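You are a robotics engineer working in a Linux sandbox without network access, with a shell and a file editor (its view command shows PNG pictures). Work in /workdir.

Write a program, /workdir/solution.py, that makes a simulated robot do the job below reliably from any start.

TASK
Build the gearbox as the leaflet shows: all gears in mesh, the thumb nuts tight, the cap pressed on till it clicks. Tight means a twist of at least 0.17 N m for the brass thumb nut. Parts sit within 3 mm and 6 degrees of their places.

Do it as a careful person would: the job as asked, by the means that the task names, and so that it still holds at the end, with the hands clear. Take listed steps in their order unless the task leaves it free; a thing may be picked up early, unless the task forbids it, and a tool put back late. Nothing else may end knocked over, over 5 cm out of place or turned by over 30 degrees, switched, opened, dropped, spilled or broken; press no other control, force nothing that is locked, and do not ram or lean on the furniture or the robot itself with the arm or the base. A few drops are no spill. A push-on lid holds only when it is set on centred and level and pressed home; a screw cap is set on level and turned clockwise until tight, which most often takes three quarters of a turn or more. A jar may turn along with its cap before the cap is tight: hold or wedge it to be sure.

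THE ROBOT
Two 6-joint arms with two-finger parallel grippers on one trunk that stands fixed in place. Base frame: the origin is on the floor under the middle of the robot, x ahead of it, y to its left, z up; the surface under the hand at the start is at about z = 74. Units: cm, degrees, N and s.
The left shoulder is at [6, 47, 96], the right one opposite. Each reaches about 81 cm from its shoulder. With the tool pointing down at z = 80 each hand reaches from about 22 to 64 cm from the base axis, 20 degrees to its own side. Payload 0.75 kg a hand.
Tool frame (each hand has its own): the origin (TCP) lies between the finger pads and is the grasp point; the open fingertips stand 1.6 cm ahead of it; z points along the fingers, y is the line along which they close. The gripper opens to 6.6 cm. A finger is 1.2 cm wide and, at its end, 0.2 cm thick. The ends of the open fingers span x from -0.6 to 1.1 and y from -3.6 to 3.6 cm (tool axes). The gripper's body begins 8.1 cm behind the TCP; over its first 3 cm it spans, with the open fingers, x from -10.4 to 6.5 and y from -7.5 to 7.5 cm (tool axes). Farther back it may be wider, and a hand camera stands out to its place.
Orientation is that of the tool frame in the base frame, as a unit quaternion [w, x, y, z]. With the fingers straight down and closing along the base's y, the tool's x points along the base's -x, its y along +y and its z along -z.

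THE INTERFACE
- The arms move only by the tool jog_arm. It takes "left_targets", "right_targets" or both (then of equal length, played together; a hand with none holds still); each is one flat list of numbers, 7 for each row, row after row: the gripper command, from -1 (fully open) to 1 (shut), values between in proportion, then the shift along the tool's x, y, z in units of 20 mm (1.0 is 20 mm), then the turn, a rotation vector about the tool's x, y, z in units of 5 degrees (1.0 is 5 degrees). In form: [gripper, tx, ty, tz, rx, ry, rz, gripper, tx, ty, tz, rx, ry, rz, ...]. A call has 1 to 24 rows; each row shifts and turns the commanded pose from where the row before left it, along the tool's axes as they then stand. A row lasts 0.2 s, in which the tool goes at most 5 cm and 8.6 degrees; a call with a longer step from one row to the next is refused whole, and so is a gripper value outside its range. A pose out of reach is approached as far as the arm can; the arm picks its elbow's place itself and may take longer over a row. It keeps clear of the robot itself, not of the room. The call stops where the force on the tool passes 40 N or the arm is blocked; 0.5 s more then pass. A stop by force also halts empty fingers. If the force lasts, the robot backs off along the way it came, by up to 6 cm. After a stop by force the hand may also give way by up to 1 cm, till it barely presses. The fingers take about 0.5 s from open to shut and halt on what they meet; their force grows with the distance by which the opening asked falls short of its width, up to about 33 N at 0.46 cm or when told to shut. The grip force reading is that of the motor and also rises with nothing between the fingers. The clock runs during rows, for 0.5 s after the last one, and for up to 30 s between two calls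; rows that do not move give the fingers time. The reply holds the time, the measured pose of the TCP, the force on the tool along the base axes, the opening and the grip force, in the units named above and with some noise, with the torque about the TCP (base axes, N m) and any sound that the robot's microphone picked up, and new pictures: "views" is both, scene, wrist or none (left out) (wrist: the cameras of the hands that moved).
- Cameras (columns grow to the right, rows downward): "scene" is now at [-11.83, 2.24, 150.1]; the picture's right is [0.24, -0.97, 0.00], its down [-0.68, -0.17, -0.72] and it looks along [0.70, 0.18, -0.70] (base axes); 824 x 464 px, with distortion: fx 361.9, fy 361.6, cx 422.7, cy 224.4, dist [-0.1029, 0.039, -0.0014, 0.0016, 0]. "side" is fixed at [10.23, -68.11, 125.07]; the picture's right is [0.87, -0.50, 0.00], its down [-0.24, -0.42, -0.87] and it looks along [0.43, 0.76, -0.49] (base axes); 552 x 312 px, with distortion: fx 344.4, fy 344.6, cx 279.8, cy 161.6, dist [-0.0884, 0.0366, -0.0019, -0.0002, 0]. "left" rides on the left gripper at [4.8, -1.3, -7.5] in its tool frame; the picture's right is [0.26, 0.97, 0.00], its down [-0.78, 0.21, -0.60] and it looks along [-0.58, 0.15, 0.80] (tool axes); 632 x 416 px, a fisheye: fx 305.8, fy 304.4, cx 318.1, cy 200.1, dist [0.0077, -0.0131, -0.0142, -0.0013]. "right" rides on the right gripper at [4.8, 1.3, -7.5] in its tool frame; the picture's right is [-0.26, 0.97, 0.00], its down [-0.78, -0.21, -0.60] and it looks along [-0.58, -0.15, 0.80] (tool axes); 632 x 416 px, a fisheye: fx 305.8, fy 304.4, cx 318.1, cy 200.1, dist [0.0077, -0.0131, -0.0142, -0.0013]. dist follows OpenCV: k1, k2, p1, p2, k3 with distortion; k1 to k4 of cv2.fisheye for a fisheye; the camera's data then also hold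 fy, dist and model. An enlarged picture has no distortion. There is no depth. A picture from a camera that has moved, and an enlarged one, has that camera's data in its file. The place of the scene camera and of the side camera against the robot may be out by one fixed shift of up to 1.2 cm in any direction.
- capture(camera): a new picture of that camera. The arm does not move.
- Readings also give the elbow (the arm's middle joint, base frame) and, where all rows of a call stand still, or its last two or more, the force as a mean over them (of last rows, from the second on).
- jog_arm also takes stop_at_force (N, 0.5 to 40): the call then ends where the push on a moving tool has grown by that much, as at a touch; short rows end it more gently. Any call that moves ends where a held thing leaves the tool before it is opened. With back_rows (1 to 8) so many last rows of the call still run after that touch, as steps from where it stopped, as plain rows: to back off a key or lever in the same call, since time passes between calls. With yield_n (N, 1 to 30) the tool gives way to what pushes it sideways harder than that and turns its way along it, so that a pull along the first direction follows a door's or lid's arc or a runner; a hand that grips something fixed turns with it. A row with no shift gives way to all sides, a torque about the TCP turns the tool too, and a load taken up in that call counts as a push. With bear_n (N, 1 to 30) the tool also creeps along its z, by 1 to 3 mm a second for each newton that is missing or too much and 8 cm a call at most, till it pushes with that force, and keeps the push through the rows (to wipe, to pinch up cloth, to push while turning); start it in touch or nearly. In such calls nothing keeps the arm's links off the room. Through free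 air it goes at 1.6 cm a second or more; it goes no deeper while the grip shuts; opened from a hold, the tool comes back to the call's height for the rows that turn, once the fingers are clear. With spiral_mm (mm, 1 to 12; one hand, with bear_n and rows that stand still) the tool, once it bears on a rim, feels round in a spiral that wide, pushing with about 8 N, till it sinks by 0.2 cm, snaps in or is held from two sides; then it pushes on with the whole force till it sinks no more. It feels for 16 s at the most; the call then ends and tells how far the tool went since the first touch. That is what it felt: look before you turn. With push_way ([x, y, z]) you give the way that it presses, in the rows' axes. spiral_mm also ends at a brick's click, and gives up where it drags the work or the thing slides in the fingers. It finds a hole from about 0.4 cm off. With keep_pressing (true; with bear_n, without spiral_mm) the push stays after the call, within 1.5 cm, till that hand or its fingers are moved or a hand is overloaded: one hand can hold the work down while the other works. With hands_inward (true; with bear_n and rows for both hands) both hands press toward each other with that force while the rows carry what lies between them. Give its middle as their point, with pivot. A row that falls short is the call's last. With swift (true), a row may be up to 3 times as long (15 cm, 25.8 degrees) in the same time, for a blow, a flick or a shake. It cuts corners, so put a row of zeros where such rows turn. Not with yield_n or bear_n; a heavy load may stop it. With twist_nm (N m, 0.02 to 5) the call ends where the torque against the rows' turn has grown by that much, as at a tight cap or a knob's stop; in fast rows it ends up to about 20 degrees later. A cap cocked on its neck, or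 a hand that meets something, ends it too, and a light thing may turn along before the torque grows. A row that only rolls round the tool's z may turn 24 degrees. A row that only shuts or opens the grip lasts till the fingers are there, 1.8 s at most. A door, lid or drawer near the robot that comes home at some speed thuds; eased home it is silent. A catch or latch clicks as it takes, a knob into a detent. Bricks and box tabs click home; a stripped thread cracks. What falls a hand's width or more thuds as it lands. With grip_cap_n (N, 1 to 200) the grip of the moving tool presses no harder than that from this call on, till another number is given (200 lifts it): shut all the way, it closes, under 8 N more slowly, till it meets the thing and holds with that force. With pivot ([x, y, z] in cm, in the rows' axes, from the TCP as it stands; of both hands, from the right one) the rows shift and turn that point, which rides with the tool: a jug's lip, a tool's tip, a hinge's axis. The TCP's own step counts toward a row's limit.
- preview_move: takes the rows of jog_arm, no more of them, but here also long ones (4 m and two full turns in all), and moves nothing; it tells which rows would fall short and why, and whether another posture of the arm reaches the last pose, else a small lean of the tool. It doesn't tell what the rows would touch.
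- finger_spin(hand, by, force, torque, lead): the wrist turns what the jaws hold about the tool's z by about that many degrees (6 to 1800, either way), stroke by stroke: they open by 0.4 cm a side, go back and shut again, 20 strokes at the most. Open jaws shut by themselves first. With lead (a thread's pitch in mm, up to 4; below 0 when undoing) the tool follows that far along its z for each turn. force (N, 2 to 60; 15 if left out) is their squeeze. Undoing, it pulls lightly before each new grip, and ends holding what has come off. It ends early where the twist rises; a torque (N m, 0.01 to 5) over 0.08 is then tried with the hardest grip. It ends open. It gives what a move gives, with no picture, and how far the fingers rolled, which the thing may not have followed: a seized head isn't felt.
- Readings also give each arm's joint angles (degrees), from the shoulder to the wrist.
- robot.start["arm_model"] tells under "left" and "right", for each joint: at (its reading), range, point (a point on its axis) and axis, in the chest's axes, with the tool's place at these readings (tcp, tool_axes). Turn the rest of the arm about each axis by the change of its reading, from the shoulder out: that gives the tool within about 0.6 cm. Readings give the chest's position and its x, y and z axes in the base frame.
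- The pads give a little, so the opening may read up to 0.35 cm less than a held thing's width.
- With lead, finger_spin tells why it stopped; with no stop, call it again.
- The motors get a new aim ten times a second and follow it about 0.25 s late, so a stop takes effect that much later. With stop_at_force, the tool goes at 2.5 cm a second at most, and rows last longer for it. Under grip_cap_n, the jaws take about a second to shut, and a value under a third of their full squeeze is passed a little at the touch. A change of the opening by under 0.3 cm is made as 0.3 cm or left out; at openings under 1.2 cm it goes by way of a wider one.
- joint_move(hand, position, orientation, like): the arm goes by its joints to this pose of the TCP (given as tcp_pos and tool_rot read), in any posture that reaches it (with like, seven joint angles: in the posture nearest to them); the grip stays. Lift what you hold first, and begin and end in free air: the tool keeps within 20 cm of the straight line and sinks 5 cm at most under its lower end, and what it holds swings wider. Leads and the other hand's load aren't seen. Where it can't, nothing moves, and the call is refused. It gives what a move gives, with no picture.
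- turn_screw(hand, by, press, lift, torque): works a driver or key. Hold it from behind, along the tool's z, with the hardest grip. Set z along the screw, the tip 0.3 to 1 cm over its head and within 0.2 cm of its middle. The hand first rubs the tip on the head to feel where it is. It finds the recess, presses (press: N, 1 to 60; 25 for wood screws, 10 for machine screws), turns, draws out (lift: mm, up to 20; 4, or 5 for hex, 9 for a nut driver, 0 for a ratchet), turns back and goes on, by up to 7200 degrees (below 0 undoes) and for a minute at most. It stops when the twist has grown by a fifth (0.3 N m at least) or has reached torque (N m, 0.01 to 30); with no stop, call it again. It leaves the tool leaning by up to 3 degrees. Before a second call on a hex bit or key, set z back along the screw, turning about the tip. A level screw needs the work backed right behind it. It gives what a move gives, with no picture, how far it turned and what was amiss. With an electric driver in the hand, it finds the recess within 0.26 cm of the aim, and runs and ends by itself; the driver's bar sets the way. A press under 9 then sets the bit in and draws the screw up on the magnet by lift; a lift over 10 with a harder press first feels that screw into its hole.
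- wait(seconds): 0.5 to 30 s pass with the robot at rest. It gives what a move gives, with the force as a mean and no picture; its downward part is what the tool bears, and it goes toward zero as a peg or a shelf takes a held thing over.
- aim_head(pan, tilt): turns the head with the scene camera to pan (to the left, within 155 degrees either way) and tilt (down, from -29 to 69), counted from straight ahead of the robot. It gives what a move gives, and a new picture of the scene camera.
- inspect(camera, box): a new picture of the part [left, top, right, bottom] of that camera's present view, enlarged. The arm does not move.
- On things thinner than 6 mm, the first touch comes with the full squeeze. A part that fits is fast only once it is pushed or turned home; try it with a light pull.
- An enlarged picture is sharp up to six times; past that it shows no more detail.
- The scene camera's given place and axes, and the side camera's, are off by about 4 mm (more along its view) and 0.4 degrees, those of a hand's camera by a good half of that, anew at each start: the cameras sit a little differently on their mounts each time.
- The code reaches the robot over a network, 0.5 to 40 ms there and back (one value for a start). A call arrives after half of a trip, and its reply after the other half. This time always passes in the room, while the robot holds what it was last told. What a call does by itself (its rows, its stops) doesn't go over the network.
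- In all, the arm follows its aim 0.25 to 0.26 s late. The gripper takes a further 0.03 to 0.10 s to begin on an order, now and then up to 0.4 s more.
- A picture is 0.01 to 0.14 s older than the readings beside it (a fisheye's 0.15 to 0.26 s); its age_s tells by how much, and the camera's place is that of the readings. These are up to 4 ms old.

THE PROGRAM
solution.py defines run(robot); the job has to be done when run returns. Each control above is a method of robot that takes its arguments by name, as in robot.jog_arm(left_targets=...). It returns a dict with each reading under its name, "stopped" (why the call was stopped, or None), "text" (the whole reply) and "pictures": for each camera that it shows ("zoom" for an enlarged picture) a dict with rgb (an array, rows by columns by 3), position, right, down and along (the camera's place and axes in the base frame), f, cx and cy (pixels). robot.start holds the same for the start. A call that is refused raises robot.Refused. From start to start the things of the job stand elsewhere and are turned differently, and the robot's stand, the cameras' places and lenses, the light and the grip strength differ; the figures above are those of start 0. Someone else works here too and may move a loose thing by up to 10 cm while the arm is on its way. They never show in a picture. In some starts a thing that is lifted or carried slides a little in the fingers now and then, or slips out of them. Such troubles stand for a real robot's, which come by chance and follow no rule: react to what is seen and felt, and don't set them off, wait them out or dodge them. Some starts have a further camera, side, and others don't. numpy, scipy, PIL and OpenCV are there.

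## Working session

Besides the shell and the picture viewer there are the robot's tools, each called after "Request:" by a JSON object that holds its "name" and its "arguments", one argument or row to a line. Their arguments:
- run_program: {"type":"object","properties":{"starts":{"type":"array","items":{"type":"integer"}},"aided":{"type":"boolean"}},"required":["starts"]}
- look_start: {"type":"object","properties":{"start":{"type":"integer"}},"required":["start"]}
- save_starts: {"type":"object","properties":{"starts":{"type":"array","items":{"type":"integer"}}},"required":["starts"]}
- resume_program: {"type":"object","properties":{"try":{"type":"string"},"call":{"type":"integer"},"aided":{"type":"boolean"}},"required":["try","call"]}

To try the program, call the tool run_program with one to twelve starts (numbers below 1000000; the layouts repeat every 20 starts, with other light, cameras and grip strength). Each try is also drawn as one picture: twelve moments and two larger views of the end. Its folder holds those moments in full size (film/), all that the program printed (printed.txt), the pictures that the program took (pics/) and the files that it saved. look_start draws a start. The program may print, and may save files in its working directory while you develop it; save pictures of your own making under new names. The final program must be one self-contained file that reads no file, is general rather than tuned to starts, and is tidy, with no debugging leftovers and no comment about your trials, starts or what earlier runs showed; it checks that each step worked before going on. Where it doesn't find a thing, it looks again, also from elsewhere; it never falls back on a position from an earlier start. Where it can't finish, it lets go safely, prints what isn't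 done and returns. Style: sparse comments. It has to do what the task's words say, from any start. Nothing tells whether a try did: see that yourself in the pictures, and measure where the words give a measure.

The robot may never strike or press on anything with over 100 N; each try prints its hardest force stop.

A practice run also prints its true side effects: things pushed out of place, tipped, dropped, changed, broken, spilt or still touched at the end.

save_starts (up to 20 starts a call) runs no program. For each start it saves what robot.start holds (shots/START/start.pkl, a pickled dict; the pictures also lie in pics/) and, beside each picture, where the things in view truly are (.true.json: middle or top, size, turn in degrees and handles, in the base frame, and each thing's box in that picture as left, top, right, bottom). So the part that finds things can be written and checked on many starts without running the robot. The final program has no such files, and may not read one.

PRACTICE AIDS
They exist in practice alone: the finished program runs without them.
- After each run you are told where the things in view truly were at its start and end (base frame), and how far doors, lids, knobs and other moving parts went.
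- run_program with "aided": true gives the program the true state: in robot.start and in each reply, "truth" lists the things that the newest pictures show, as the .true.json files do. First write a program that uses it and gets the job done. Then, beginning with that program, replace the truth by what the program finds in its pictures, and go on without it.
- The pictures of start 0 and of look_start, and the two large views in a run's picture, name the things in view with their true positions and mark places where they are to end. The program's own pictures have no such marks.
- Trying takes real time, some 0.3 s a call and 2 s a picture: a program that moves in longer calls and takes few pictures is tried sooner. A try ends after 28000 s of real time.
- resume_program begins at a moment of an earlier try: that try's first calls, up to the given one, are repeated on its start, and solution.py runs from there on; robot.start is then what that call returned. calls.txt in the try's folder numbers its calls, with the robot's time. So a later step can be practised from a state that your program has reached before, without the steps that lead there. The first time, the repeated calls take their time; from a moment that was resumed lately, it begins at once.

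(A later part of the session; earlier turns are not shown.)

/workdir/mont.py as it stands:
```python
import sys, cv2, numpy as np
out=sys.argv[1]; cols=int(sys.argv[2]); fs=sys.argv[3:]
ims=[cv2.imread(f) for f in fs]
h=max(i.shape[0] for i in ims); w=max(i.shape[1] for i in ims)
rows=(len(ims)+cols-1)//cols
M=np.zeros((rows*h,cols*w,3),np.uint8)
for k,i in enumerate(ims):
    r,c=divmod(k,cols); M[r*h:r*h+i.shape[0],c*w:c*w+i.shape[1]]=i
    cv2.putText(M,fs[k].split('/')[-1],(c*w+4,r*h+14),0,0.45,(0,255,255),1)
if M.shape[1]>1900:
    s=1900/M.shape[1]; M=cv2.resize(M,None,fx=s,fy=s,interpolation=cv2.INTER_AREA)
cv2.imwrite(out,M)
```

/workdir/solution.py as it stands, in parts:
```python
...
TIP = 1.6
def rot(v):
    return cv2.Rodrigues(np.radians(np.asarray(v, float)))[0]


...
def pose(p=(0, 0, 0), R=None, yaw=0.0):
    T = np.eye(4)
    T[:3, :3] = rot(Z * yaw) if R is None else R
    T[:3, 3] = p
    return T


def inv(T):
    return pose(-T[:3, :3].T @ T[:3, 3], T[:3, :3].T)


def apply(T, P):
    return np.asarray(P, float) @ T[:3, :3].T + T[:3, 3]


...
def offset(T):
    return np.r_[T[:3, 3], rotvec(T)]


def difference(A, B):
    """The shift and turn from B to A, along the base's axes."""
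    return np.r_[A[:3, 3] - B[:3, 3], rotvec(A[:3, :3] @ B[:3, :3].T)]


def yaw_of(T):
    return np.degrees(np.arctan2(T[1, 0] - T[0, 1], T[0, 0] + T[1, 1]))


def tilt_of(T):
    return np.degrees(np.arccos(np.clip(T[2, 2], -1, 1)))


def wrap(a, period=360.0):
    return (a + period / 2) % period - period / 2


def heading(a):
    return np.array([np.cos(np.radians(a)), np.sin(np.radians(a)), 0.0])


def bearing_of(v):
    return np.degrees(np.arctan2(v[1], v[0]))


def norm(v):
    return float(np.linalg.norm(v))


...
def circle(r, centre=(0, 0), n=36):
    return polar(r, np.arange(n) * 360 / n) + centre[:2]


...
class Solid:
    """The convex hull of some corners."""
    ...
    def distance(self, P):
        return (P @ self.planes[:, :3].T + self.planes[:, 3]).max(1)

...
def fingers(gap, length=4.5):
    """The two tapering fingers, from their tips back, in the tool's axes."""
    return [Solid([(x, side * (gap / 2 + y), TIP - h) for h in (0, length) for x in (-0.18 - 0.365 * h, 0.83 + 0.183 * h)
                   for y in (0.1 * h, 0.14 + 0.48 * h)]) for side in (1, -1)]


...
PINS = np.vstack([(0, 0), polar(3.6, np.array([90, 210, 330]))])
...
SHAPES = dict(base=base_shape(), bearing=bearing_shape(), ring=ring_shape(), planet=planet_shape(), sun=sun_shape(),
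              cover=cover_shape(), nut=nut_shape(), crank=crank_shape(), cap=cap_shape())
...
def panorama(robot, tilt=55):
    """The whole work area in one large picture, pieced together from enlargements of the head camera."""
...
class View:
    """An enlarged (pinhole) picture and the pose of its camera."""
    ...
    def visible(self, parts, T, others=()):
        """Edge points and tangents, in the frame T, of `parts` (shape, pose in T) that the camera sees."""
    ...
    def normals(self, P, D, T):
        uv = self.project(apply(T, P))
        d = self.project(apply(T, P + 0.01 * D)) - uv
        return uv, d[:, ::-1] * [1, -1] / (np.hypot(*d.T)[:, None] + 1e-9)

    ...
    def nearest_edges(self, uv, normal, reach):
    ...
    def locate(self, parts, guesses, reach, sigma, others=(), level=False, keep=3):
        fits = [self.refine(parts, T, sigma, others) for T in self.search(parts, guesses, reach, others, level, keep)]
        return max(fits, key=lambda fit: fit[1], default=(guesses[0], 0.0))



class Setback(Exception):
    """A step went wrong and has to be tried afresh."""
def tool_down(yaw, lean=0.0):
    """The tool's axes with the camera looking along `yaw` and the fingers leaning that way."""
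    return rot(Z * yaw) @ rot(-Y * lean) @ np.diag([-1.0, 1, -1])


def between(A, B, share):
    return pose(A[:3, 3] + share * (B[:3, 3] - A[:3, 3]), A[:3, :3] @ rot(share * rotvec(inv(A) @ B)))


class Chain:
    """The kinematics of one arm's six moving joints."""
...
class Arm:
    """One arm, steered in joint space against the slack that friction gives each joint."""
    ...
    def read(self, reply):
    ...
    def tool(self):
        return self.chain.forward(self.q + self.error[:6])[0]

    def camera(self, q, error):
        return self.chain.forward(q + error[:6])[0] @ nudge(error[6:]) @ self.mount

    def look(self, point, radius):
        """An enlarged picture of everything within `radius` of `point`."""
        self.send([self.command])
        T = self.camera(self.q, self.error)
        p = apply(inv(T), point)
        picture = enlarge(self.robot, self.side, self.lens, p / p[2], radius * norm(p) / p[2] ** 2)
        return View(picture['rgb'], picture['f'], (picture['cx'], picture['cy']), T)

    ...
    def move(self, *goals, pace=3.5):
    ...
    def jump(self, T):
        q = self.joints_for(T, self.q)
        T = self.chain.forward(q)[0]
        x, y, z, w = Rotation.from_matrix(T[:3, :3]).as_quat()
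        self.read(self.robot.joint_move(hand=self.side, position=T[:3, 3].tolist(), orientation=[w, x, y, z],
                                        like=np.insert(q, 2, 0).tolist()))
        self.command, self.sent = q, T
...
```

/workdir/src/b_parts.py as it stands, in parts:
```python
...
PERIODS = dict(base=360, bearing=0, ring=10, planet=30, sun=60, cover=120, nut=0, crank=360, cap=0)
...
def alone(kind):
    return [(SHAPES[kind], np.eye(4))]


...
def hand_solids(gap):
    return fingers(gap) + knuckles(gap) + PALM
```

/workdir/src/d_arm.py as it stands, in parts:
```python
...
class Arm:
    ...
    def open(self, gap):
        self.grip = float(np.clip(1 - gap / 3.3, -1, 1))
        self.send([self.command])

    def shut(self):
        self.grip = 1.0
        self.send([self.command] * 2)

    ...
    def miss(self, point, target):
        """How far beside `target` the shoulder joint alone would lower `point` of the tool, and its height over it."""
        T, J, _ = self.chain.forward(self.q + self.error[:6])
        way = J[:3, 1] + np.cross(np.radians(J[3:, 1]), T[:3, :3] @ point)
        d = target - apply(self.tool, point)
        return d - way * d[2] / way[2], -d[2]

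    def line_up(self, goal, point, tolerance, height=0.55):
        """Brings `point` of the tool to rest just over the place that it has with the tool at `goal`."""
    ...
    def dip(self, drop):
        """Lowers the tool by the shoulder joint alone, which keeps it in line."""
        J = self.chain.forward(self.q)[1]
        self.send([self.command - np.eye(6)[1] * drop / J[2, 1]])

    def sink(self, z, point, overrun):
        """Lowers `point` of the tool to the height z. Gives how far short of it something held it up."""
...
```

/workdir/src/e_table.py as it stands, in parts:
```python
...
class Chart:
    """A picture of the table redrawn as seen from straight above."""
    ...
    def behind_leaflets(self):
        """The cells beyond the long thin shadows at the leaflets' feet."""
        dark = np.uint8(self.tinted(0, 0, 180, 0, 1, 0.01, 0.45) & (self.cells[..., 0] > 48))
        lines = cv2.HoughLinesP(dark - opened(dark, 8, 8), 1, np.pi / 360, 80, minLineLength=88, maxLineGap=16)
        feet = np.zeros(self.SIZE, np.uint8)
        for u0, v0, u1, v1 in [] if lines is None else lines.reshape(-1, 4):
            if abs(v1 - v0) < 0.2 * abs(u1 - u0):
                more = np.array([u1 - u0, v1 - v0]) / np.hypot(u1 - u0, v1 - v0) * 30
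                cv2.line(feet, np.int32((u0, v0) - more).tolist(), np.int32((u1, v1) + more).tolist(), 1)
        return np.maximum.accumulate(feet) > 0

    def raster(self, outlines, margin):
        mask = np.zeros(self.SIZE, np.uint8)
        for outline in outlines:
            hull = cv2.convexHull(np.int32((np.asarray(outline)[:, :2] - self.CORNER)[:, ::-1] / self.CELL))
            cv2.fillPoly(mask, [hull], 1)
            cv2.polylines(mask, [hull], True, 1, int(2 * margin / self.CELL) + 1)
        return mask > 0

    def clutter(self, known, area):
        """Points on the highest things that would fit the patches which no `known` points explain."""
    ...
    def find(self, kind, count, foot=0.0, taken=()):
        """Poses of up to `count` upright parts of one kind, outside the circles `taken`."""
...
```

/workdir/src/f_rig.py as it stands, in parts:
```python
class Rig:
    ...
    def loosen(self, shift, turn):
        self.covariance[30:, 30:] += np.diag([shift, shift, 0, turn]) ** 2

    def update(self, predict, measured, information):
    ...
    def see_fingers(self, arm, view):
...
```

View /workdir/v/wood.png

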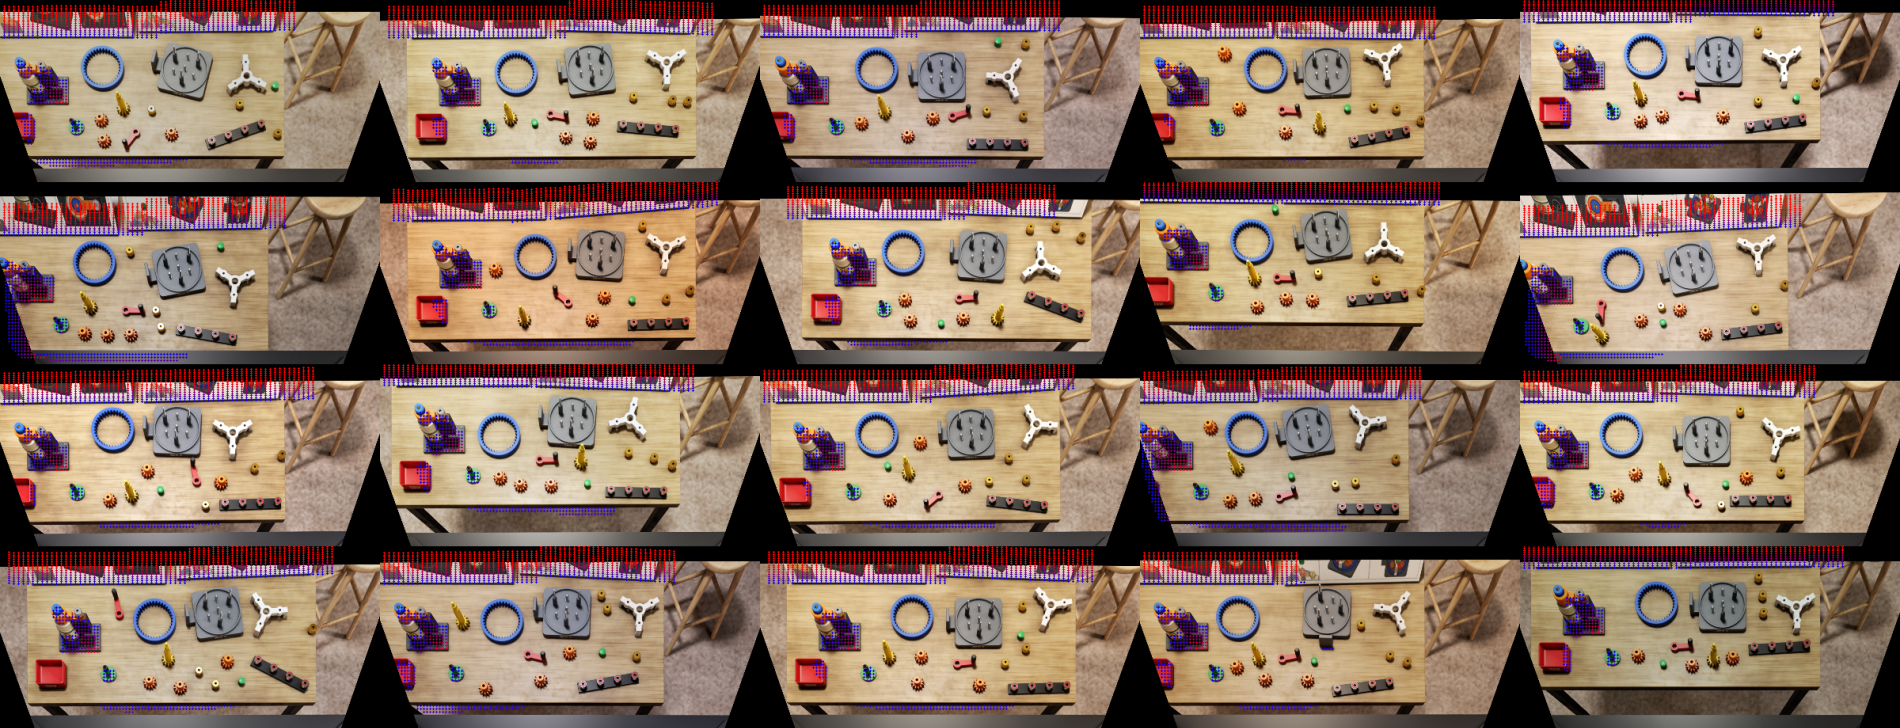

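```bash
cd /workdir; sed -i 's/maxLineGap=16/maxLineGap=28/' src/e_table.py
cat > src/g_bench.py <<'E'


COUNTS = dict(ring=1, cover=1, sun=1, crank=1, planet=3, bearing=4, cap=1, nut=3)
WIDTHS = dict(base=0.85, bearing=2.2, ring=1.43, planet=2.2, sun=1.9, cover=1.58, nut=2.35, crank=1.48, cap=2.0)
PINCH = np.array([0.3, 0, TIP])
PEDESTAL = 1.2


def grips(kind):
    """Where the fingertips may take a part, as poses in its frame; they close along y."""
    if kind == 'base':
        return [pose((-9.6, 0, 1.8), yaw=side) for side in (90, -90)]
    if kind == 'ring':
        return [pose(5.885 * heading(a) + 0.6 * Z, yaw=a + side) for a in range(5, 360, 10) for side in (90, -90)]
    if kind == 'cover':
        return [pose(2.5 * heading(a) + 1.45 * Z, yaw=a + side) for a in (0, 120, 240) for side in (0, 180)]
    if kind == 'crank':
        return [pose((2.4, 0, 0.2), yaw=side) for side in (0, 180)]
    height = dict(bearing=0.12, planet=1.45, sun=3.4, nut=0.5, cap=0.35)[kind]
    return [pose(height * Z, yaw=a) for a in range(0, 360, 15)]


def hand_on(grip, lean):
    return grip @ pose(0.4 * abs(np.sin(np.radians(lean))) * Z, tool_down(0, lean)) @ pose(-PINCH)


def tool_yaw(T):
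    return bearing_of(T[:3, 1]) - 90


def turns(T, period):
    return [T @ pose(yaw=a) for a in range(0, 360, period or 15)]


class Part:
    def __init__(self, kind, T):
        self.kind, self.T, self.shape = kind, T, SHAPES[kind]

    @property
    def place(self):
        return self.T[:3, 3]

    @property
    def points(self):
        return apply(self.T, self.shape.points[::3])


Plan = namedtuple('Plan', 'cost arm hand target')


class Bench:
    """What lies where, and how the arms get about, look, take and let go."""

    def __init__(self, robot):
        self.robot = robot
        self.arms = [Arm(robot, 'left'), Arm(robot, 'right')]
        self.loose, self.fitted, self.clutter = [], [], np.zeros((0, 3))
        self.rig = self.busy = None

    @property
    def table(self):
        return self.rig.base[2, 3]

    @property
    def assembly(self):
        return alone('base') + [(part.shape, part.T) for part in self.fitted]

    def assembly_points(self):
        return np.vstack([apply(self.rig.base @ T, shape.points[::2]) for shape, T in self.assembly])

    def obstacles(self, skip=None):
        return np.vstack([self.clutter, self.assembly_points()] + [part.points for part in self.loose if part is not skip])

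    def rest_pose(self, arm):
        return pose((20, np.sign(arm.chain.shoulder[1]) * 40, 105), tool_down(0))

    def use(self, arm):
        """Clears the other arm out of the way."""
        if self.busy not in (None, arm):
            self.travel(self.busy, self.rest_pose(self.busy))
        self.busy = arm

    def start(self):
        for arm in self.arms:
            arm.jump(self.rest_pose(arm))
        view = panorama(self.robot)
        base = Chart(view, 74).find('base', 1)[0]
        self.rig = Rig(self.arms, base)
        for arm in self.arms:
            self.calibrate(arm)
        self.head = self.rig.base @ inv(base) @ view.T
        self.survey(view)

    def calibrate(self, arm):
        self.use(arm)
        arm.grip, middle, seen = -0.3, self.rig.base[:3, 3] + Z, 0
        azimuth = arm.azimuth(middle)
        for turn, lean in [(0, 25), (35, 24), (-35, 24), (0, 6)] * 2:
            poses = [pose(middle - back * heading(azimuth + 0.6 * turn) + 14 * Z, tool_down(azimuth + turn, lean))
                     for back in range(7, 30)]
            arm.move(min(poses, key=lambda T: arm.stretch(T) > 56))
            seen += self.rig.see_base(arm, arm.look(middle, 11), self.assembly) is not None
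            if seen == 4:
                break
        arm.open(2.4)
        support = self.rig.see_fingers(arm, arm.look(apply(arm.tool, (0.3, 0, 0.5)), 3.2))
        log('calibrated', arm.side, seen, round(support, 2), arm.error, self.rig.state[30:])  #dbg

    def survey(self, view=None):
        if view is None:
            self.use(None)
            view = panorama(self.robot)
        view.T = self.head
        chart, self.loose = Chart(view, self.table), []
        taken = [(self.rig.base[:3, 3], 7.5)]
        for kind, count in COUNTS.items():
            count -= sum(part.kind == kind for part in self.fitted)
            for T in chart.find(kind, count, PEDESTAL * (kind == 'bearing'), taken) if count else []:
                self.loose.append(Part(kind, T))
                taken.append((T[:3, 3], min(SHAPES[kind].radius, 2) + 0.5))
        known = [self.assembly_points()] + [part.points for part in self.loose]
        if not self.fitted:
            spots = [part.place for part in self.loose if part.kind == 'bearing']
            self.strip = np.vstack([np.c_[circle(2.3, p, 8), np.full(8, self.table)] for p in spots])
            self.top = chart.raster([np.vstack(known)], 0)
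        area = chart.raster([np.vstack([chart.cells[self.top] + (0, y) for y in (0, 22)])], 1)
        self.clutter = chart.clutter(known + [self.strip], area)
        self.chart = chart
        log('survey', [(p.kind, p.place[:2].round(1).tolist()) for p in self.loose])  #dbg

    def clearance(self, T, solids, points):
        near = points[np.abs(points[:, :2] - T[:2, 3]).max(1) < 20]
        P = apply(inv(T), near[near[:, 2] > min(apply(T, s.corners)[:, 2].min() for s in solids) - 0.05])
        return min(solid.distance(P).min() for solid in solids) if len(P) else 9.0

    def strain(self, arm, T, gap, points):
        """How awkward a pose of the tool is: far out, twisted or close to things."""
        stretch, twist = arm.stretch(T), abs(wrap(tool_yaw(T) - arm.azimuth(T[:3, 3])))
        if stretch > 58 or twist > 140:
            return np.inf
        room = self.clearance(T, hand_solids(round(gap, 1)), points)
        return max(stretch - 53, 0) ** 2 / 8 + 0.3 * (twist / 90) ** 2 + 0.3 * max(1.5 - room, 0) + 8 * max(0.45 - room, 0)

    def plan(self, part, targets, arms=None, leans=(0, 7, 14, 20, 25, 30)):
        """The least awkward way to take a part and to bring it to one of the target poses."""
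        points, width, known = self.obstacles(part), WIDTHS[part.kind], {}

        def strain(arm, T, gap):
            key = (arm.side, gap, np.rint(T * 50 + 0.123).astype(int).tobytes())
            if key not in known:
                known[key] = self.strain(arm, T, gap, points)
            return known[key]

        best = Plan(np.inf, None, None, None)
        for arm in arms or self.arms:
            for lean in leans:
                for hand in [hand_on(grip, lean) for grip in grips(part.kind)]:
                    first = 0.6 * (lean / 20) ** 2 + strain(arm, part.T @ hand, width + 1.3)
                    for target in targets if first < best.cost else []:
                        cost = first + strain(arm, target @ hand, width + 0.7)
                        if cost < best.cost:
                            best = Plan(cost, arm, hand, target)
        return best

    def travel(self, arm, goal, part=None, held=None):
        """Up, across and down to `goal`, no higher than needed."""
        start, points = arm.tool, self.obstacles(part)
        solids = hand_solids(round(max(arm.gap, 3.3 * (1 - arm.grip)), 1))
        if part:
            solids = solids + [Solid(apply(held, np.vstack([part.shape.points, part.shape.points * (1, 1, 0)])[::3]))]
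        a, b = (wrap(tool_yaw(T) - arm.azimuth(T[:3, 3])) for T in (start, goal))
        swing = b - a + wrap(arm.azimuth(goal[:3, 3]) - arm.azimuth(start[:3, 3]))
        untwisted = pose(goal[:3, 3], rot(-swing * Z) @ goal[:3, :3])
        way = []
        for share in np.linspace(0, 1, int(max(norm(goal[:3, 3] - start[:3, 3]) / 3.4, abs(swing) / 7.2)) + 2):
            T = between(start, untwisted, share)
            way.append(pose(T[:3, 3], rot(share * swing * Z) @ T[:3, :3]))
        for level in min(start[2, 3], goal[2, 3]) + np.arange(0, 30, 1.0):
            raised = [pose(max(level - T[2, 3], 0) * Z) @ T for T in way]
            if all(self.clearance(pose(-1.2 * Z) @ T, solids, points) > 0.4 for T in raised[::-1]):
                break
        log(' travel', arm.side, goal[:3, 3], 'level', round(level, 1))  #dbg
        arm.move(*raised, goal)

    def see_base(self, arm, others=()):
        self.rig.loosen(0.3, 1.5)
        view = arm.look(self.rig.base[:3, 3] + 2 * Z, 7.5)
        before = self.rig.base  #dbg
        support = self.rig.see_base(arm, view, self.assembly, others)
        log(' base', support, difference(self.rig.base, before)[[0, 1, 5]], support and offset(inv(self.rig.base) @ view.T @ inv(view.T) @ self.rig.fit.T))  #dbg
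        snap('base', view, self.assembly, self.rig.base, others)  #dbg
        if support is None:
            raise Setback('the base is not where it was')
        return view

    def spot(self, arm, part):
        """Measures a loose part with the hand camera."""
        shape, period = part.shape, PERIODS[part.kind]
        view = arm.look(apply(part.T, shape.middle + Z * shape.height / 2), max(shape.radius, shape.height / 2) + 1.3)
        guesses = [part.T @ pose(yaw=a) for a in (np.arange(-8, 9, 2) if period else [0])]
        fit = view.locate(alone(part.kind), guesses, 1.3, [0.5, 0.5, 0.15, 0.3, 0.3, 4 if period else 0.01], level=True)
        log(' spot', part.kind, round(fit.support, 2), difference(fit.T, part.T))  #dbg
        snap('spot', view, alone(part.kind), fit.T)  #dbg
        if fit.support < 0.4:
            raise Setback(f'the {part.kind} is not where it was')
        part.T = pose(fit.T[:3, 3], yaw=yaw_of(fit.T))

    def take(self, arm, part, hand, width):
        """Closes the fingers on a part. Gives its pose in the tool's frame."""
        goal = part.T @ hand
        target = apply(goal, PINCH)
        arm.line_up(goal, PINCH, 0.1)
        for _ in range(5):
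            over = arm.miss(PINCH, target)[1]
            if over < 0.13:
                break
            arm.dip(max(over - 0.04, 0.15))
        log(' take', (apply(arm.tool, PINCH) - target) * 10)  #dbg
        if over > 0.4:
            raise Setback(f'the fingers do not get down to the {part.kind}')
        arm.shut()
        log(' gap', arm.gap, (apply(arm.tool, PINCH) - target) * 10)  #dbg
        if not -0.5 < arm.gap - width < 0.35:
            raise Setback(f'the fingers missed the {part.kind}')
        held = inv(arm.tool) @ part.T
        held[1, 3] = inv(hand)[1, 3]
        return held

    def pick(self, part, plan):
        arm, width = plan.arm, WIDTHS[part.kind]
        self.use(arm)
        arm.grip = 1 - (width + 1.3) / 3.3
        self.travel(arm, pose(4.5 * Z) @ part.T @ plan.hand, None)
        self.spot(arm, part)
        held = self.take(arm, part, plan.hand, width)
        arm.move(pose(2.5 * Z) @ arm.tool, pace=1.5)
        return held

    def in_hand(self, arm, part, held):
        """Measures how the part sits in the fingers."""
        shape = part.shape
        view = arm.look(apply(arm.tool @ held, shape.middle + Z * shape.height / 2), max(shape.radius, shape.height / 2) + 0.8)
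        swings = [(0, a, 0) for a in (-8, -4, 0, 4, 8)] + [(a, 0, 0) for a in (-6, -3, 3, 6)]
        guesses = [arm.tool @ pose(PINCH, rot(swing)) @ pose(-PINCH) @ held for swing in swings]
        fit = view.locate(alone(part.kind), guesses, 0.6, [0.2, 0.2, 0.15, 3, 3, 4 if PERIODS[part.kind] else 0.01], keep=4)
        log(' hand', part.kind, round(fit.support, 2), arm.gap, difference(inv(arm.tool) @ fit.T, held))  #dbg
        snap('hand', view, alone(part.kind), fit.T)  #dbg
        if fit.support < 0.35:
            raise Setback(f'the {part.kind} has slipped')
        return inv(arm.tool) @ fit.T

    def release(self, arm, width):
        arm.open(width + 0.9)
        arm.move(pose(1.0 * Z) @ arm.tool, pose(4.5 * Z) @ arm.tool, pace=1.5)

    def drag(self, station):
        base = Part('base', self.rig.base)
        plan = self.plan(base, [station])
        arm = plan.arm
        log('drag', plan.cost, arm.side, tilt_of(-plan.hand))  #dbg
        self.use(arm)
        arm.grip = 1 - 2.2 / 3.3
        self.travel(arm, pose(5 * Z) @ base.T @ plan.hand)
        self.see_base(arm)
        base.T = self.rig.base
        held = self.take(arm, base, plan.hand, WIDTHS['base'])
        arm.move(station @ inv(held), pace=1.0)
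        T = arm.tool @ held
        self.rig.state[[30, 31, 33]] = T[0, 3], T[1, 3], yaw_of(T)
        self.rig.loosen(0.5, 3)
        self.release(arm, WIDTHS['base'])
        self.see_base(arm)
E
cat > dbg.py <<'E'

import pickle, os, time
np.set_printoptions(suppress=True,linewidth=200,precision=2)
DBG=dict(n=0,calls=0,t=0,truth=None)
def log(*a):
    with open('log.txt','a') as f: print('%d %.0f'%(DBG['calls'],DBG['t']),*[round(float(x),2) if isinstance(x,(float,np.floating)) else x for x in a],file=f)
def snap(name,v,parts,T,others=()):
    DBG['n']+=1; im=v.rgb[:,:,::-1].copy()
    P,D=v.visible(parts,T,others)
    if len(P):
        uv,n=v.normals(P,D,T); m,st=v.nearest_edges(uv,n,2)
        for (u,w),a,b in zip(uv,m,st): cv2.circle(im,(int(u*16),int(w*16)),16,(0,255,0) if abs(a)<1 and b>.4 else (255,0,255),-1,cv2.LINE_AA,4)
    os.makedirs('s',exist_ok=True); f='s/%04d_%s'%(DBG['calls'],name); cv2.imwrite(f+'.jpg',im)
    pickle.dump((dict(rgb=cv2.imencode('.png',v.rgb)[1],f=v.f,centre=v.centre,T=v.T,masked=np.packbits(v.masked>0)),T),open(f+'.pk','wb'))
class Spy:
    def __init__(s,r): s.r=r; s.start=r.start; s.Refused=r.Refused
    def __getattr__(s,k):
        if k.startswith('__') or k=='r': raise AttributeError(k)
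        def call(**kw):
            out=getattr(s.r,k)(**kw); DBG['calls']+=1; DBG['t']=out.get('t',DBG['t'])
            if out.get('truth'): DBG['truth']=out['truth']
            if out.get('stopped'): log('  STOPPED',k,out['stopped'])
            if k in('finger_spin',): log('  TEXT',[l for l in out['text'].split('\n') if not l.startswith(('left_','right_','chest','head','t:'))])
            elif 'sound' in out or 'heard' in out: log('  SOUND',out.get('sound'),out.get('heard'))
            return out
        return call
def truth(*names):
    for t in DBG['truth'] or []:
        if any(n in t['name'] for n in names): log('  TRUE',t['name'],t['centre'],t['yaw'],'tilt',t['tilt'],t['foot_top_z'])
def checkpoint(job,name):
    r=job.robot; job.robot=None; ch=job.__dict__.pop('chart',None)
    for a in job.arms: a.robot=None
    def plain(o): return (type(o).__name__,o.__dict__)
    state=dict(job={k:v for k,v in job.__dict__.items() if k not in('arms','rig','busy','loose','fitted')},
        arms=[{k:v for k,v in a.__dict__.items() if k!='chain'} for a in job.arms],chains=[a.chain.__dict__ for a in job.arms],
        rig=(job.rig.state,job.rig.covariance),busy=job.busy and job.arms.index(job.busy),
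        loose=[(p.kind,p.T) for p in job.loose],fitted=[(p.kind,p.T) for p in job.fitted],calls=DBG['calls'],
        chart=ch and (ch.view.rgb,ch.view.f,ch.view.centre,ch.view.T,ch.table))
    pickle.dump(state,open('cp_%04d_%s.pkl'%(DBG['calls'],name),'wb')); job.robot=r; job.chart=ch
    for a in job.arms: a.robot=r
def restore(cls,robot,f):
    st=pickle.load(open(f,'rb')); job=cls.__new__(cls); job.__dict__.update(st['job']); job.robot=robot; job.arms=[]
    for d,c in zip(st['arms'],st['chains']):
        a=Arm.__new__(Arm); a.__dict__.update(d); a.robot=robot; a.chain=Chain.__new__(Chain); a.chain.__dict__.update(c); job.arms.append(a)
    job.rig=Rig(job.arms,np.eye(4)); job.rig.state,job.rig.covariance=st['rig']; job.busy=None if st['busy'] is None else job.arms[st['busy']]
    job.loose=[Part(*p) for p in st['loose']]; job.fitted=[Part(*p) for p in st['fitted']]; DBG['calls']=st['calls']
    if st['chart']: job.chart=Chart(View(*st['chart'][:4]),st['chart'][4])
    return job
E
cat > body.py <<'E'
def insert(job,part,seats,entries):
    plan=job.plan(part,[job.rig.base@s for s in seats]); arm=plan.arm
    seat=inv(job.rig.base)@plan.target
    log('INSERT',part.kind,plan.cost,arm.side,'lean',tilt_of(-plan.hand),'stretch',arm.stretch(part.T@plan.hand),arm.stretch(plan.target@plan.hand))
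    held=job.pick(part,plan)
    job.travel(arm,pose((entries[0]+2.4)*Z)@job.rig.base@seat@inv(held),part,held)
    held=job.in_hand(arm,part,held)
    job.see_base(arm,[(part.shape,arm.tool@held)])
    goal=job.rig.base@seat@inv(held); foot=held[:3,3]
    for e in entries:
        arm.line_up(pose(e*Z)@goal,foot,.04)
        arm.dip(arm.miss(foot,apply(goal,foot)+e*Z)[1]+.3)
        log(' dipped',(apply(arm.tool,foot)-apply(goal,foot))*10)
    short=arm.sink(apply(goal,foot)[2],foot,.8)
    log(' short',short,(apply(arm.tool,foot)-apply(goal,foot))*10)
    job.in_hand(arm,part,held)
    job.release(arm,WIDTHS[part.kind])
    job.loose.remove(part)
    view=job.see_base(arm,[(part.shape,job.rig.base@seat)])
    W=job.rig.base@seat; others=[(s,job.rig.base@T) for s,T in job.assembly]
    fit=view.locate(alone(part.kind),[pose(z*Z)@W for z in (0,.4,.8,1.2)],.3,[.05,.05,1,3,3,5 if PERIODS[part.kind] else .01],others)
    snap('seat',view,alone(part.kind),fit.T,others)
    log(' SEAT',fit.support,offset(inv(W)@fit.T)); truth(part.kind,'base')
    part.T=seat; job.fitted.append(part)
def run(robot):
    robot=Spy(robot); job=Bench(robot); job.start(); checkpoint(job,'start')
    job.drag(pose((41,0.5,job.table),yaw=-85)); truth('base'); checkpoint(job,'dragged')
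    for p in PINS[[0,1,2,3]]:
        part=[q for q in job.loose if q.kind=='bearing'][0]
        insert(job,part,turns(pose(np.r_[p,1.33]),0),[1.42])
    checkpoint(job,'bearings')
E
cat > mk0.sh <<'E'
cat src/*.py dbg.py body.py > solution.py
E
sh mk0.sh; python3 -c "import ast;ast.parse(open('solution.py').read())"
```

```text
(no output)
```

Request:
{"name": "run_program", "arguments": {
  "starts": [105],
  "aided": true
}}

```text
start 105: the program crashed; ended at 206 s after 211 calls; force stops 0; side effects: gb bearing0 is still touched; picture: runs/019_start105/film.png
truly, at the start (base frame, cm): gearbox base middle [46.5, 4.8, 76.9], turned -79.0 degrees; skate bearing middle [28.3, 2.7, 75.5], turned -100.0 degrees; skate bearing middle [27.3, -2.6, 75.5], turned -100.0 degrees; skate bearing middle [26.4, -7.9, 75.5], turned -100.0 degrees; skate bearing middle [25.4, -13.2, 75.5], turned -100.0 degrees; ring gear middle [49.1, 29.8, 74.6], turned 5.0 degrees; planet gear middle [27.0, 32.9, 75.1], turned -46.0 degrees; planet gear middle [26.5, 25.7, 75.1], turned -102.0 degrees; planet gear middle [26.7, 18.5, 75.1], turned -90.0 degrees; sun gear middle [35.4, 31.1, 77.6], turned 40.0 degrees; three-armed cover middle [43.0, -15.1, 75.1], turned 26.0 degrees; hand crank middle [34.3, 17.7, 75.7], turned -92.0 degrees; brass thumb nut middle [52.5, 18.7, 74.8], turned -65.0 degrees; brass thumb nut middle [28.8, 9.0, 74.8], turned 90.0 degrees; brass thumb nut middle [34.0, 10.5, 74.8], turned -117.0 degrees; shaft cap middle [54.3, -9.7, 74.7], turned 152.0 degrees
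truly, at the end (base frame, cm): gearbox base middle [43.7, 3.1, 76.9], turned -75.0 degrees; skate bearing middle [43.2, -1.5, 76.7], turned -89.0 degrees; skate bearing middle [41.5, 4.3, 76.3], turned -89.0 degrees; skate bearing middle [45.6, 0.0, 75.5], turned -132.0 degrees; skate bearing middle [47.6, 2.7, 76.6], turned -78.0 degrees; ring gear middle [49.1, 29.8, 74.6], turned 5.0 degrees; planet gear middle [27.0, 32.9, 75.1], turned -46.0 degrees; planet gear middle [26.5, 25.7, 75.1], turned -102.0 degrees; planet gear middle [26.7, 18.5, 75.1], turned -90.0 degrees; sun gear middle [35.4, 31.1, 77.6], turned 40.0 degrees; three-armed cover middle [43.0, -15.1, 75.1], turned 26.0 degrees; hand crank middle [34.3, 17.7, 75.7], turned -92.0 degrees; brass thumb nut middle [52.5, 18.7, 74.8], turned -65.0 degrees; brass thumb nut middle [28.8, 9.0, 74.8], turned 90.0 degrees; brass thumb nut middle [34.0, 10.5, 74.8], turned -117.0 degrees; shaft cap middle [54.3, -9.7, 74.7], turned 152.0 degrees
Traceback (most recent call last):
  File "solution.py", line 1198, in run
    insert(job,part,turns(pose(np.r_[p,1.33]),0),[1.42])
    ~~~~~~^^^^^^^^^^^^^^^^^^^^^^^^^^^^^^^^^^^^^^^^^^^^^^
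  File "solution.py", line 1184, in insert
    job.in_hand(arm,part,held)
    ~~~~~~~~~~~^^^^^^^^^^^^^^^
  File "solution.py", line 1097, in in_hand
    raise Setback(f'the {part.kind} has slipped')
<run_path>.Setback: the bearing has slipped
```

```bash
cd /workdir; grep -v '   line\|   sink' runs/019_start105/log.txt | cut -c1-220
```

```text
27 29 calibrated left 4 0.81 [-0.76  0.03 -0.11  3.13  1.42  1.91  0.02  0.03 -0.19 -0.35  0.15 -0.27  0.14  0.05  0.  ] [ 46.24   3.1   74.01 -78.81]
27 29  travel left [ 20.  40. 105.] level 88.1
43 49 calibrated right 4 0.85 [ 0.63  0.07  0.04 -2.05  0.78 -1.35 -0.1   0.06  0.03  0.09  0.18  0.04 -0.09 -0.07 -0.03] [ 46.33   3.2   74.1  -78.8 ]
43 49 survey [('ring', [48.7, 29.5]), ('cover', [42.1, -14.1]), ('sun', [34.9, 30.7]), ('crank', [33.9, 19.6]), ('planet', [26.1, 25.4]), ('planet', [26.6, 32.6]), ('planet', [26.3, 18.1]), ('bearing', [26.1, -8.2]), ('b
43 49 drag 0.46 left 0.0
43 49  travel right [ 20. -40. 105.] level 88.7
44 56  travel left [44.76 12.67 82.5 ] level 82.5
47 60  base 0.68 [ 0.06 -0.01  0.06] [ 0.   -0.01 -0.03  0.03  0.07  0.01]
52 65  take [-0.59  0.98 -1.17]
53 66  gap 0.98 [-0.74  1.11 -1.23]
58 71  base 0.62 [1.55 0.13 8.72] [-0.03  0.    0.02  0.06  0.13  0.03]
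58 71   TRUE gearbox base [43.7, 3.1, 76.9] -75.0 tilt 0 [74.0, 79.8]
58 71 INSERT bearing 1.01 left lean 20.0 stretch 51.72 53.76
58 71  travel left [25.99 -7.97 81.67] level 80.6
61 76  spot bearing 0.81 [-0.11 -0.05 -0.13  0.01 -0.   -0.  ]
66 80  take [0.07 0.22 1.23]
67 82  gap 2.1 [ 0.17 -0.1   1.18]
68 83  travel left [43.73  1.73 81.26] level 83.9
71 86  hand bearing 0.87 2.1 [-0.06  0.02 -0.05  0.24 -0.37  0.98]
73 87  base 0.66 [-0.04  0.05  0.01] [-0.01 -0.02  0.   -0.09 -0.04  0.04]
88 99  dipped [ 2.21  1.15 16.51]
92 102  short 0.76 [ 5.41 -3.03  7.57]
94 102  hand bearing 0.8 2.07 [-0.11 -0.01 -0.5   2.66  1.22  1.59]
98 106  base 0.68 [0.01 0.02 0.06] [-0.   -0.   -0.01 -0.03  0.03  0.  ]
98 106  SEAT 0.22 [ 0.13  0.25  0.33  1.52 -0.12  0.94]
98 106   TRUE gearbox base [43.7, 3.1, 76.9] -75.0 tilt 0 [74.0, 79.8]
98 106   TRUE skate bearing [28.2, 2.9, 75.5] -100.0 tilt 0 [75.2, 75.9]
98 106   TRUE skate bearing [27.3, -2.5, 75.5] -100.0 tilt 0 [75.2, 75.9]
98 106   TRUE skate bearing [45.3, 1.6, 76.3] -62.0 tilt 90 [74.9, 77.8]
98 106   TRUE skate bearing [25.4, -13.1, 75.5] -100.0 tilt 0 [75.2, 75.9]
98 106 INSERT bearing 2.18 left lean 25.0 stretch 54.69 51.95
98 106  travel left [ 25.03 -13.15  81.67] level 83.3
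101 110  spot bearing 0.8 [-0.21  0.06 -0.09 -0.   -0.01  0.  ]
109 116  take [ 0.84 -1.57  2.89]
110 117  gap 2.07 [ 1.15 -1.57  2.76]
111 118  travel left [47.08  2.69 81.44] level 80.7
114 122  hand bearing 0.79 2.07 [-0.01  0.03 -0.04 -0.5  -0.18 -1.44]
116 123  base 0.63 [-0.   -0.04  0.06] [ 0.   -0.01 -0.01 -0.05 -0.06 -0.  ]
125 131  dipped [-0.7  -0.26 12.85]
128 133  short 0.53 [ 2.03 -2.27  5.31]
130 134  hand bearing 0.56 2.07 [-0.04 -0.   -0.29  0.2  -0.05 -0.07]
134 137  base 0.59 [-0.01 -0.   -0.05] [-0.   -0.01 -0.   -0.06  0.03  0.  ]
134 137  SEAT 0.77 [ 0.1  -0.22  0.66 -1.76 -0.14 -0.14]
134 137   TRUE gearbox base [43.7, 3.1, 76.9] -75.0 tilt 0 [74.0, 79.8]
134 137   TRUE skate bearing [28.2, 2.9, 75.5] -100.0 tilt 0 [75.2, 75.9]
134 137   TRUE skate bearing [27.3, -2.5, 75.5] -100.0 tilt 0 [75.2, 75.9]
134 137   TRUE skate bearing [45.6, 0.0, 75.5] -132.0 tilt 0 [75.2, 75.9]
134 137   TRUE skate bearing [47.6, 2.7, 76.6] -78.0 tilt 1 [76.2, 77.0]
134 137 INSERT bearing 0.84 left lean 20.0 stretch 47.12 48.39
134 137  travel left [26.85 -2.68 81.67] level 83.7
137 141  spot bearing 0.72 [-0.07  0.08 -0.13  0.02  0.01 -0.  ]
144 147  take [-0.55 -1.15  2.97]
145 148  gap 2.07 [-0.7  -1.22  2.61]
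146 149  travel left [40.99  4.16 81.42] level 81.4
149 152  hand bearing 0.8 2.07 [-0.06  0.02 -0.06 -0.27 -0.23 -1.03]
151 153  base 0.58 [ 0.02  0.   -0.02] [ 0.   -0.   -0.   -0.06  0.   -0.01]
174 172  dipped [-0.22  1.43 12.99]
177 174  short 0.25 [ 1.89 -1.71  2.51]
179 175  hand bearing 0.77 2.07 [-0.02  0.   -0.24 -0.14  0.36 -0.02]
183 178  base 0.49 [ 0.01 -0.03  0.1 ] [-0.   -0.01  0.01 -0.08 -0.05 -0.03]
183 178  SEAT 0.8 [ 0.1  -0.12  0.42 -0.23  0.14  0.07]
183 178   TRUE gearbox base [43.7, 3.1, 76.9] -75.0 tilt 0 [74.0, 79.8]
183 178   TRUE skate bearing [28.2, 2.9, 75.5] -100.0 tilt 0 [75.2, 75.9]
183 178   TRUE skate bearing [41.5, 4.3, 76.3] -89.0 tilt 0 [75.9, 76.7]
183 178   TRUE skate bearing [45.6, 0.0, 75.5] -132.0 tilt 0 [75.2, 75.9]
183 178   TRUE skate bearing [47.6, 2.7, 76.6] -78.0 tilt 1 [76.2, 77.0]
183 178 INSERT bearing 0.84 right lean 20.0 stretch 47.06 51.88
183 178  travel left [ 20.  40. 105.] level 82.2
184 183  travel right [27.78  2.17 81.67] level 81.7
187 188  spot bearing 0.85 [ 0.04  0.33 -0.04 -0.03  0.03  0.  ]
195 194  take [ 1.26 -0.64  0.86]
196 195  gap 2.07 [-0.05 -1.5  -0.87]
197 196  travel right [42.73 -2.38 81.08] level 81.1
200 199  hand bearing 0.81 2.07 [-0.04 -0.01 -0.05 -0.5  -0.44 -0.98]
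202 200  base 0.66 [ 0.    0.04 -0.1 ] [-0.01 -0.   -0.   -0.02  0.08  0.  ]
205 202  dipped [ 0.65  0.77 13.67]
209 206  short 0.72 [1.9  4.74 7.24]
211 206  hand bearing 0.2 2.07 [ 0.32 -0.08  0.11 -0.13  9.79  0.81]
```

```bash
cd /workdir; awk '$1>=73 && $1<=92 || $1>=116 && $1<=128 || $1>=151 && $1<=177 || $1>=202' runs/019_start105/log.txt | grep 'line\|sink\|dipped' | cut -c1-120; cd runs/019_start105/s; ls *.jpg | tr '\n' ' '; python3 /workdir/mont.py /workdir/v/m.png 3 0071_hand.jpg 0094_hand.jpg 0098_seat.jpg 0149_hand.jpg 0179_hand.jpg 0183_seat.jpg
```

```text
75 89    line [-0.44 -1.4 ] 16.2
76 90    line [-2.36  0.  ] 8.3
77 91    line [-1.97 -0.39] 6.4
78 91    line [1.65 0.78] 2.6
79 92    line [1.79 0.64] 2.4
80 93    line [-0.24 -1.23] 2.7
81 94    line [-0.26 -1.23] 2.7
82 94    line [-0.59 -0.5 ] 4.0
83 95    line [0.49 0.96] 4.3
84 96    line [0.5  1.04] 4.3
85 97    line [0.37 0.87] 4.2
86 97    line [-1.28 -1.01] 3.5
88 99  dipped [ 2.21  1.15 16.51]
88 99    sink 16.5 24.5 [3.5, -3.1, 2.8]
89 100    sink 13.3 17.5 [2.4, -2.5, 5.9]
90 100    sink 13.0 10.5 [-2.9, 4.2, 11.6]
91 101    sink 11.7 3.5 [-3.5, 5.2, 15.2]
92 102    sink 7.6 0.0 [-5.9, 5.5, 14.7]
117 125    line [ 2.91 -1.86] 22.5
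118 125    line [-1.75  1.81] 9.3
119 126    line [0.05 0.58] 1.5
120 127    line [0.12 0.61] 1.1
122 129    line [ 1.39 -1.14] 18.9
123 129    line [-1.4   1.64] 11.0
124 130    line [0.1  0.37] 3.3
125 131  dipped [-0.7  -0.26 12.85]
125 131    sink 12.9 20.9 [0.1, 1.8, 3.9]
126 132    sink 10.2 13.9 [-5.3, 6.6, 8.1]
127 132    sink 8.1 6.9 [-10.4, 12.0, 13.4]
128 133    sink 5.3 0.0 [-9.3, 10.8, 15.0]
152 155    line [ 3.44 -0.67] 24.5
153 155    line [-1.03  3.19] 10.0
154 156    line [-0.97 -0.05] 3.3
155 157    line [-1.15 -0.57] 2.6
156 158    line [-1.1  -0.83] 2.3
157 158    line [ 0.55 -0.45] 0.8
159 160    line [ 3.09 -1.44] 21.7
160 161    line [0.31 1.19] 5.1
161 162    line [-0.77  0.  ] 3.6
162 163    line [-0.63 -0.51] 2.7
163 163    line [-0.57 -0.56] 2.6
164 164    line [-0.69 -0.84] 2.3
165 165    line [-0.09 -0.53] 2.2
166 166    line [-0.05 -0.55] 1.9
167 166    line [ 0.39 -0.22] 1.4
168 167    line [ 0.71 -0.21] 0.1
170 169    line [ 2.29 -0.36] 17.8
171 170    line [0.85 1.02] 5.8
172 170    line [0.43 0.73] 4.8
173 171    line [ 0.08 -0.05] 3.7
174 172  dipped [-0.22  1.43 12.99]
174 172    sink 13.0 21.0 [-1.7, 1.8, 5.0]
175 173    sink 11.1 14.0 [-4.4, 5.5, 6.6]
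176 173    sink 7.1 7.0 [-8.5, 9.8, 13.0]
177 174    sink 2.5 0.0 [-9.6, 10.6, 16.3]
203 201    line [2.02 1.81] 14.2
204 202    line [-0.07  0.23] 5.1
205 202  dipped [ 0.65  0.77 13.67]
205 202    sink 13.7 21.7 [-3.8, -5.0, 4.0]
206 203    sink 11.6 14.7 [-2.1, -1.0, 8.4]
207 204    sink 10.0 7.7 [-2.2, -3.4, 13.2]
208 205    sink 7.8 0.7 [-7.8, -9.0, 17.2]
209 206    sink 7.2 0.0 [-8.8, -10.1, 16.4]
0047_base.jpg 0058_base.jpg 0061_spot.jpg 0071_hand.jpg 0073_base.jpg 0094_hand.jpg 0098_base.jpg 0098_seat.jpg 0101_spot.jpg 0114_hand.jpg 0116_base.jpg 0130_hand.jpg 0134_base.jpg 0134_seat.jpg 0137_spot.jpg 0149_hand.jpg 0151_base.jpg 0179_hand.jpg 0183_base.jpg 0183_seat.jpg 0187_spot.jpg 0200_hand.jpg 0202_base.jpg 0211_hand.jpg 
```

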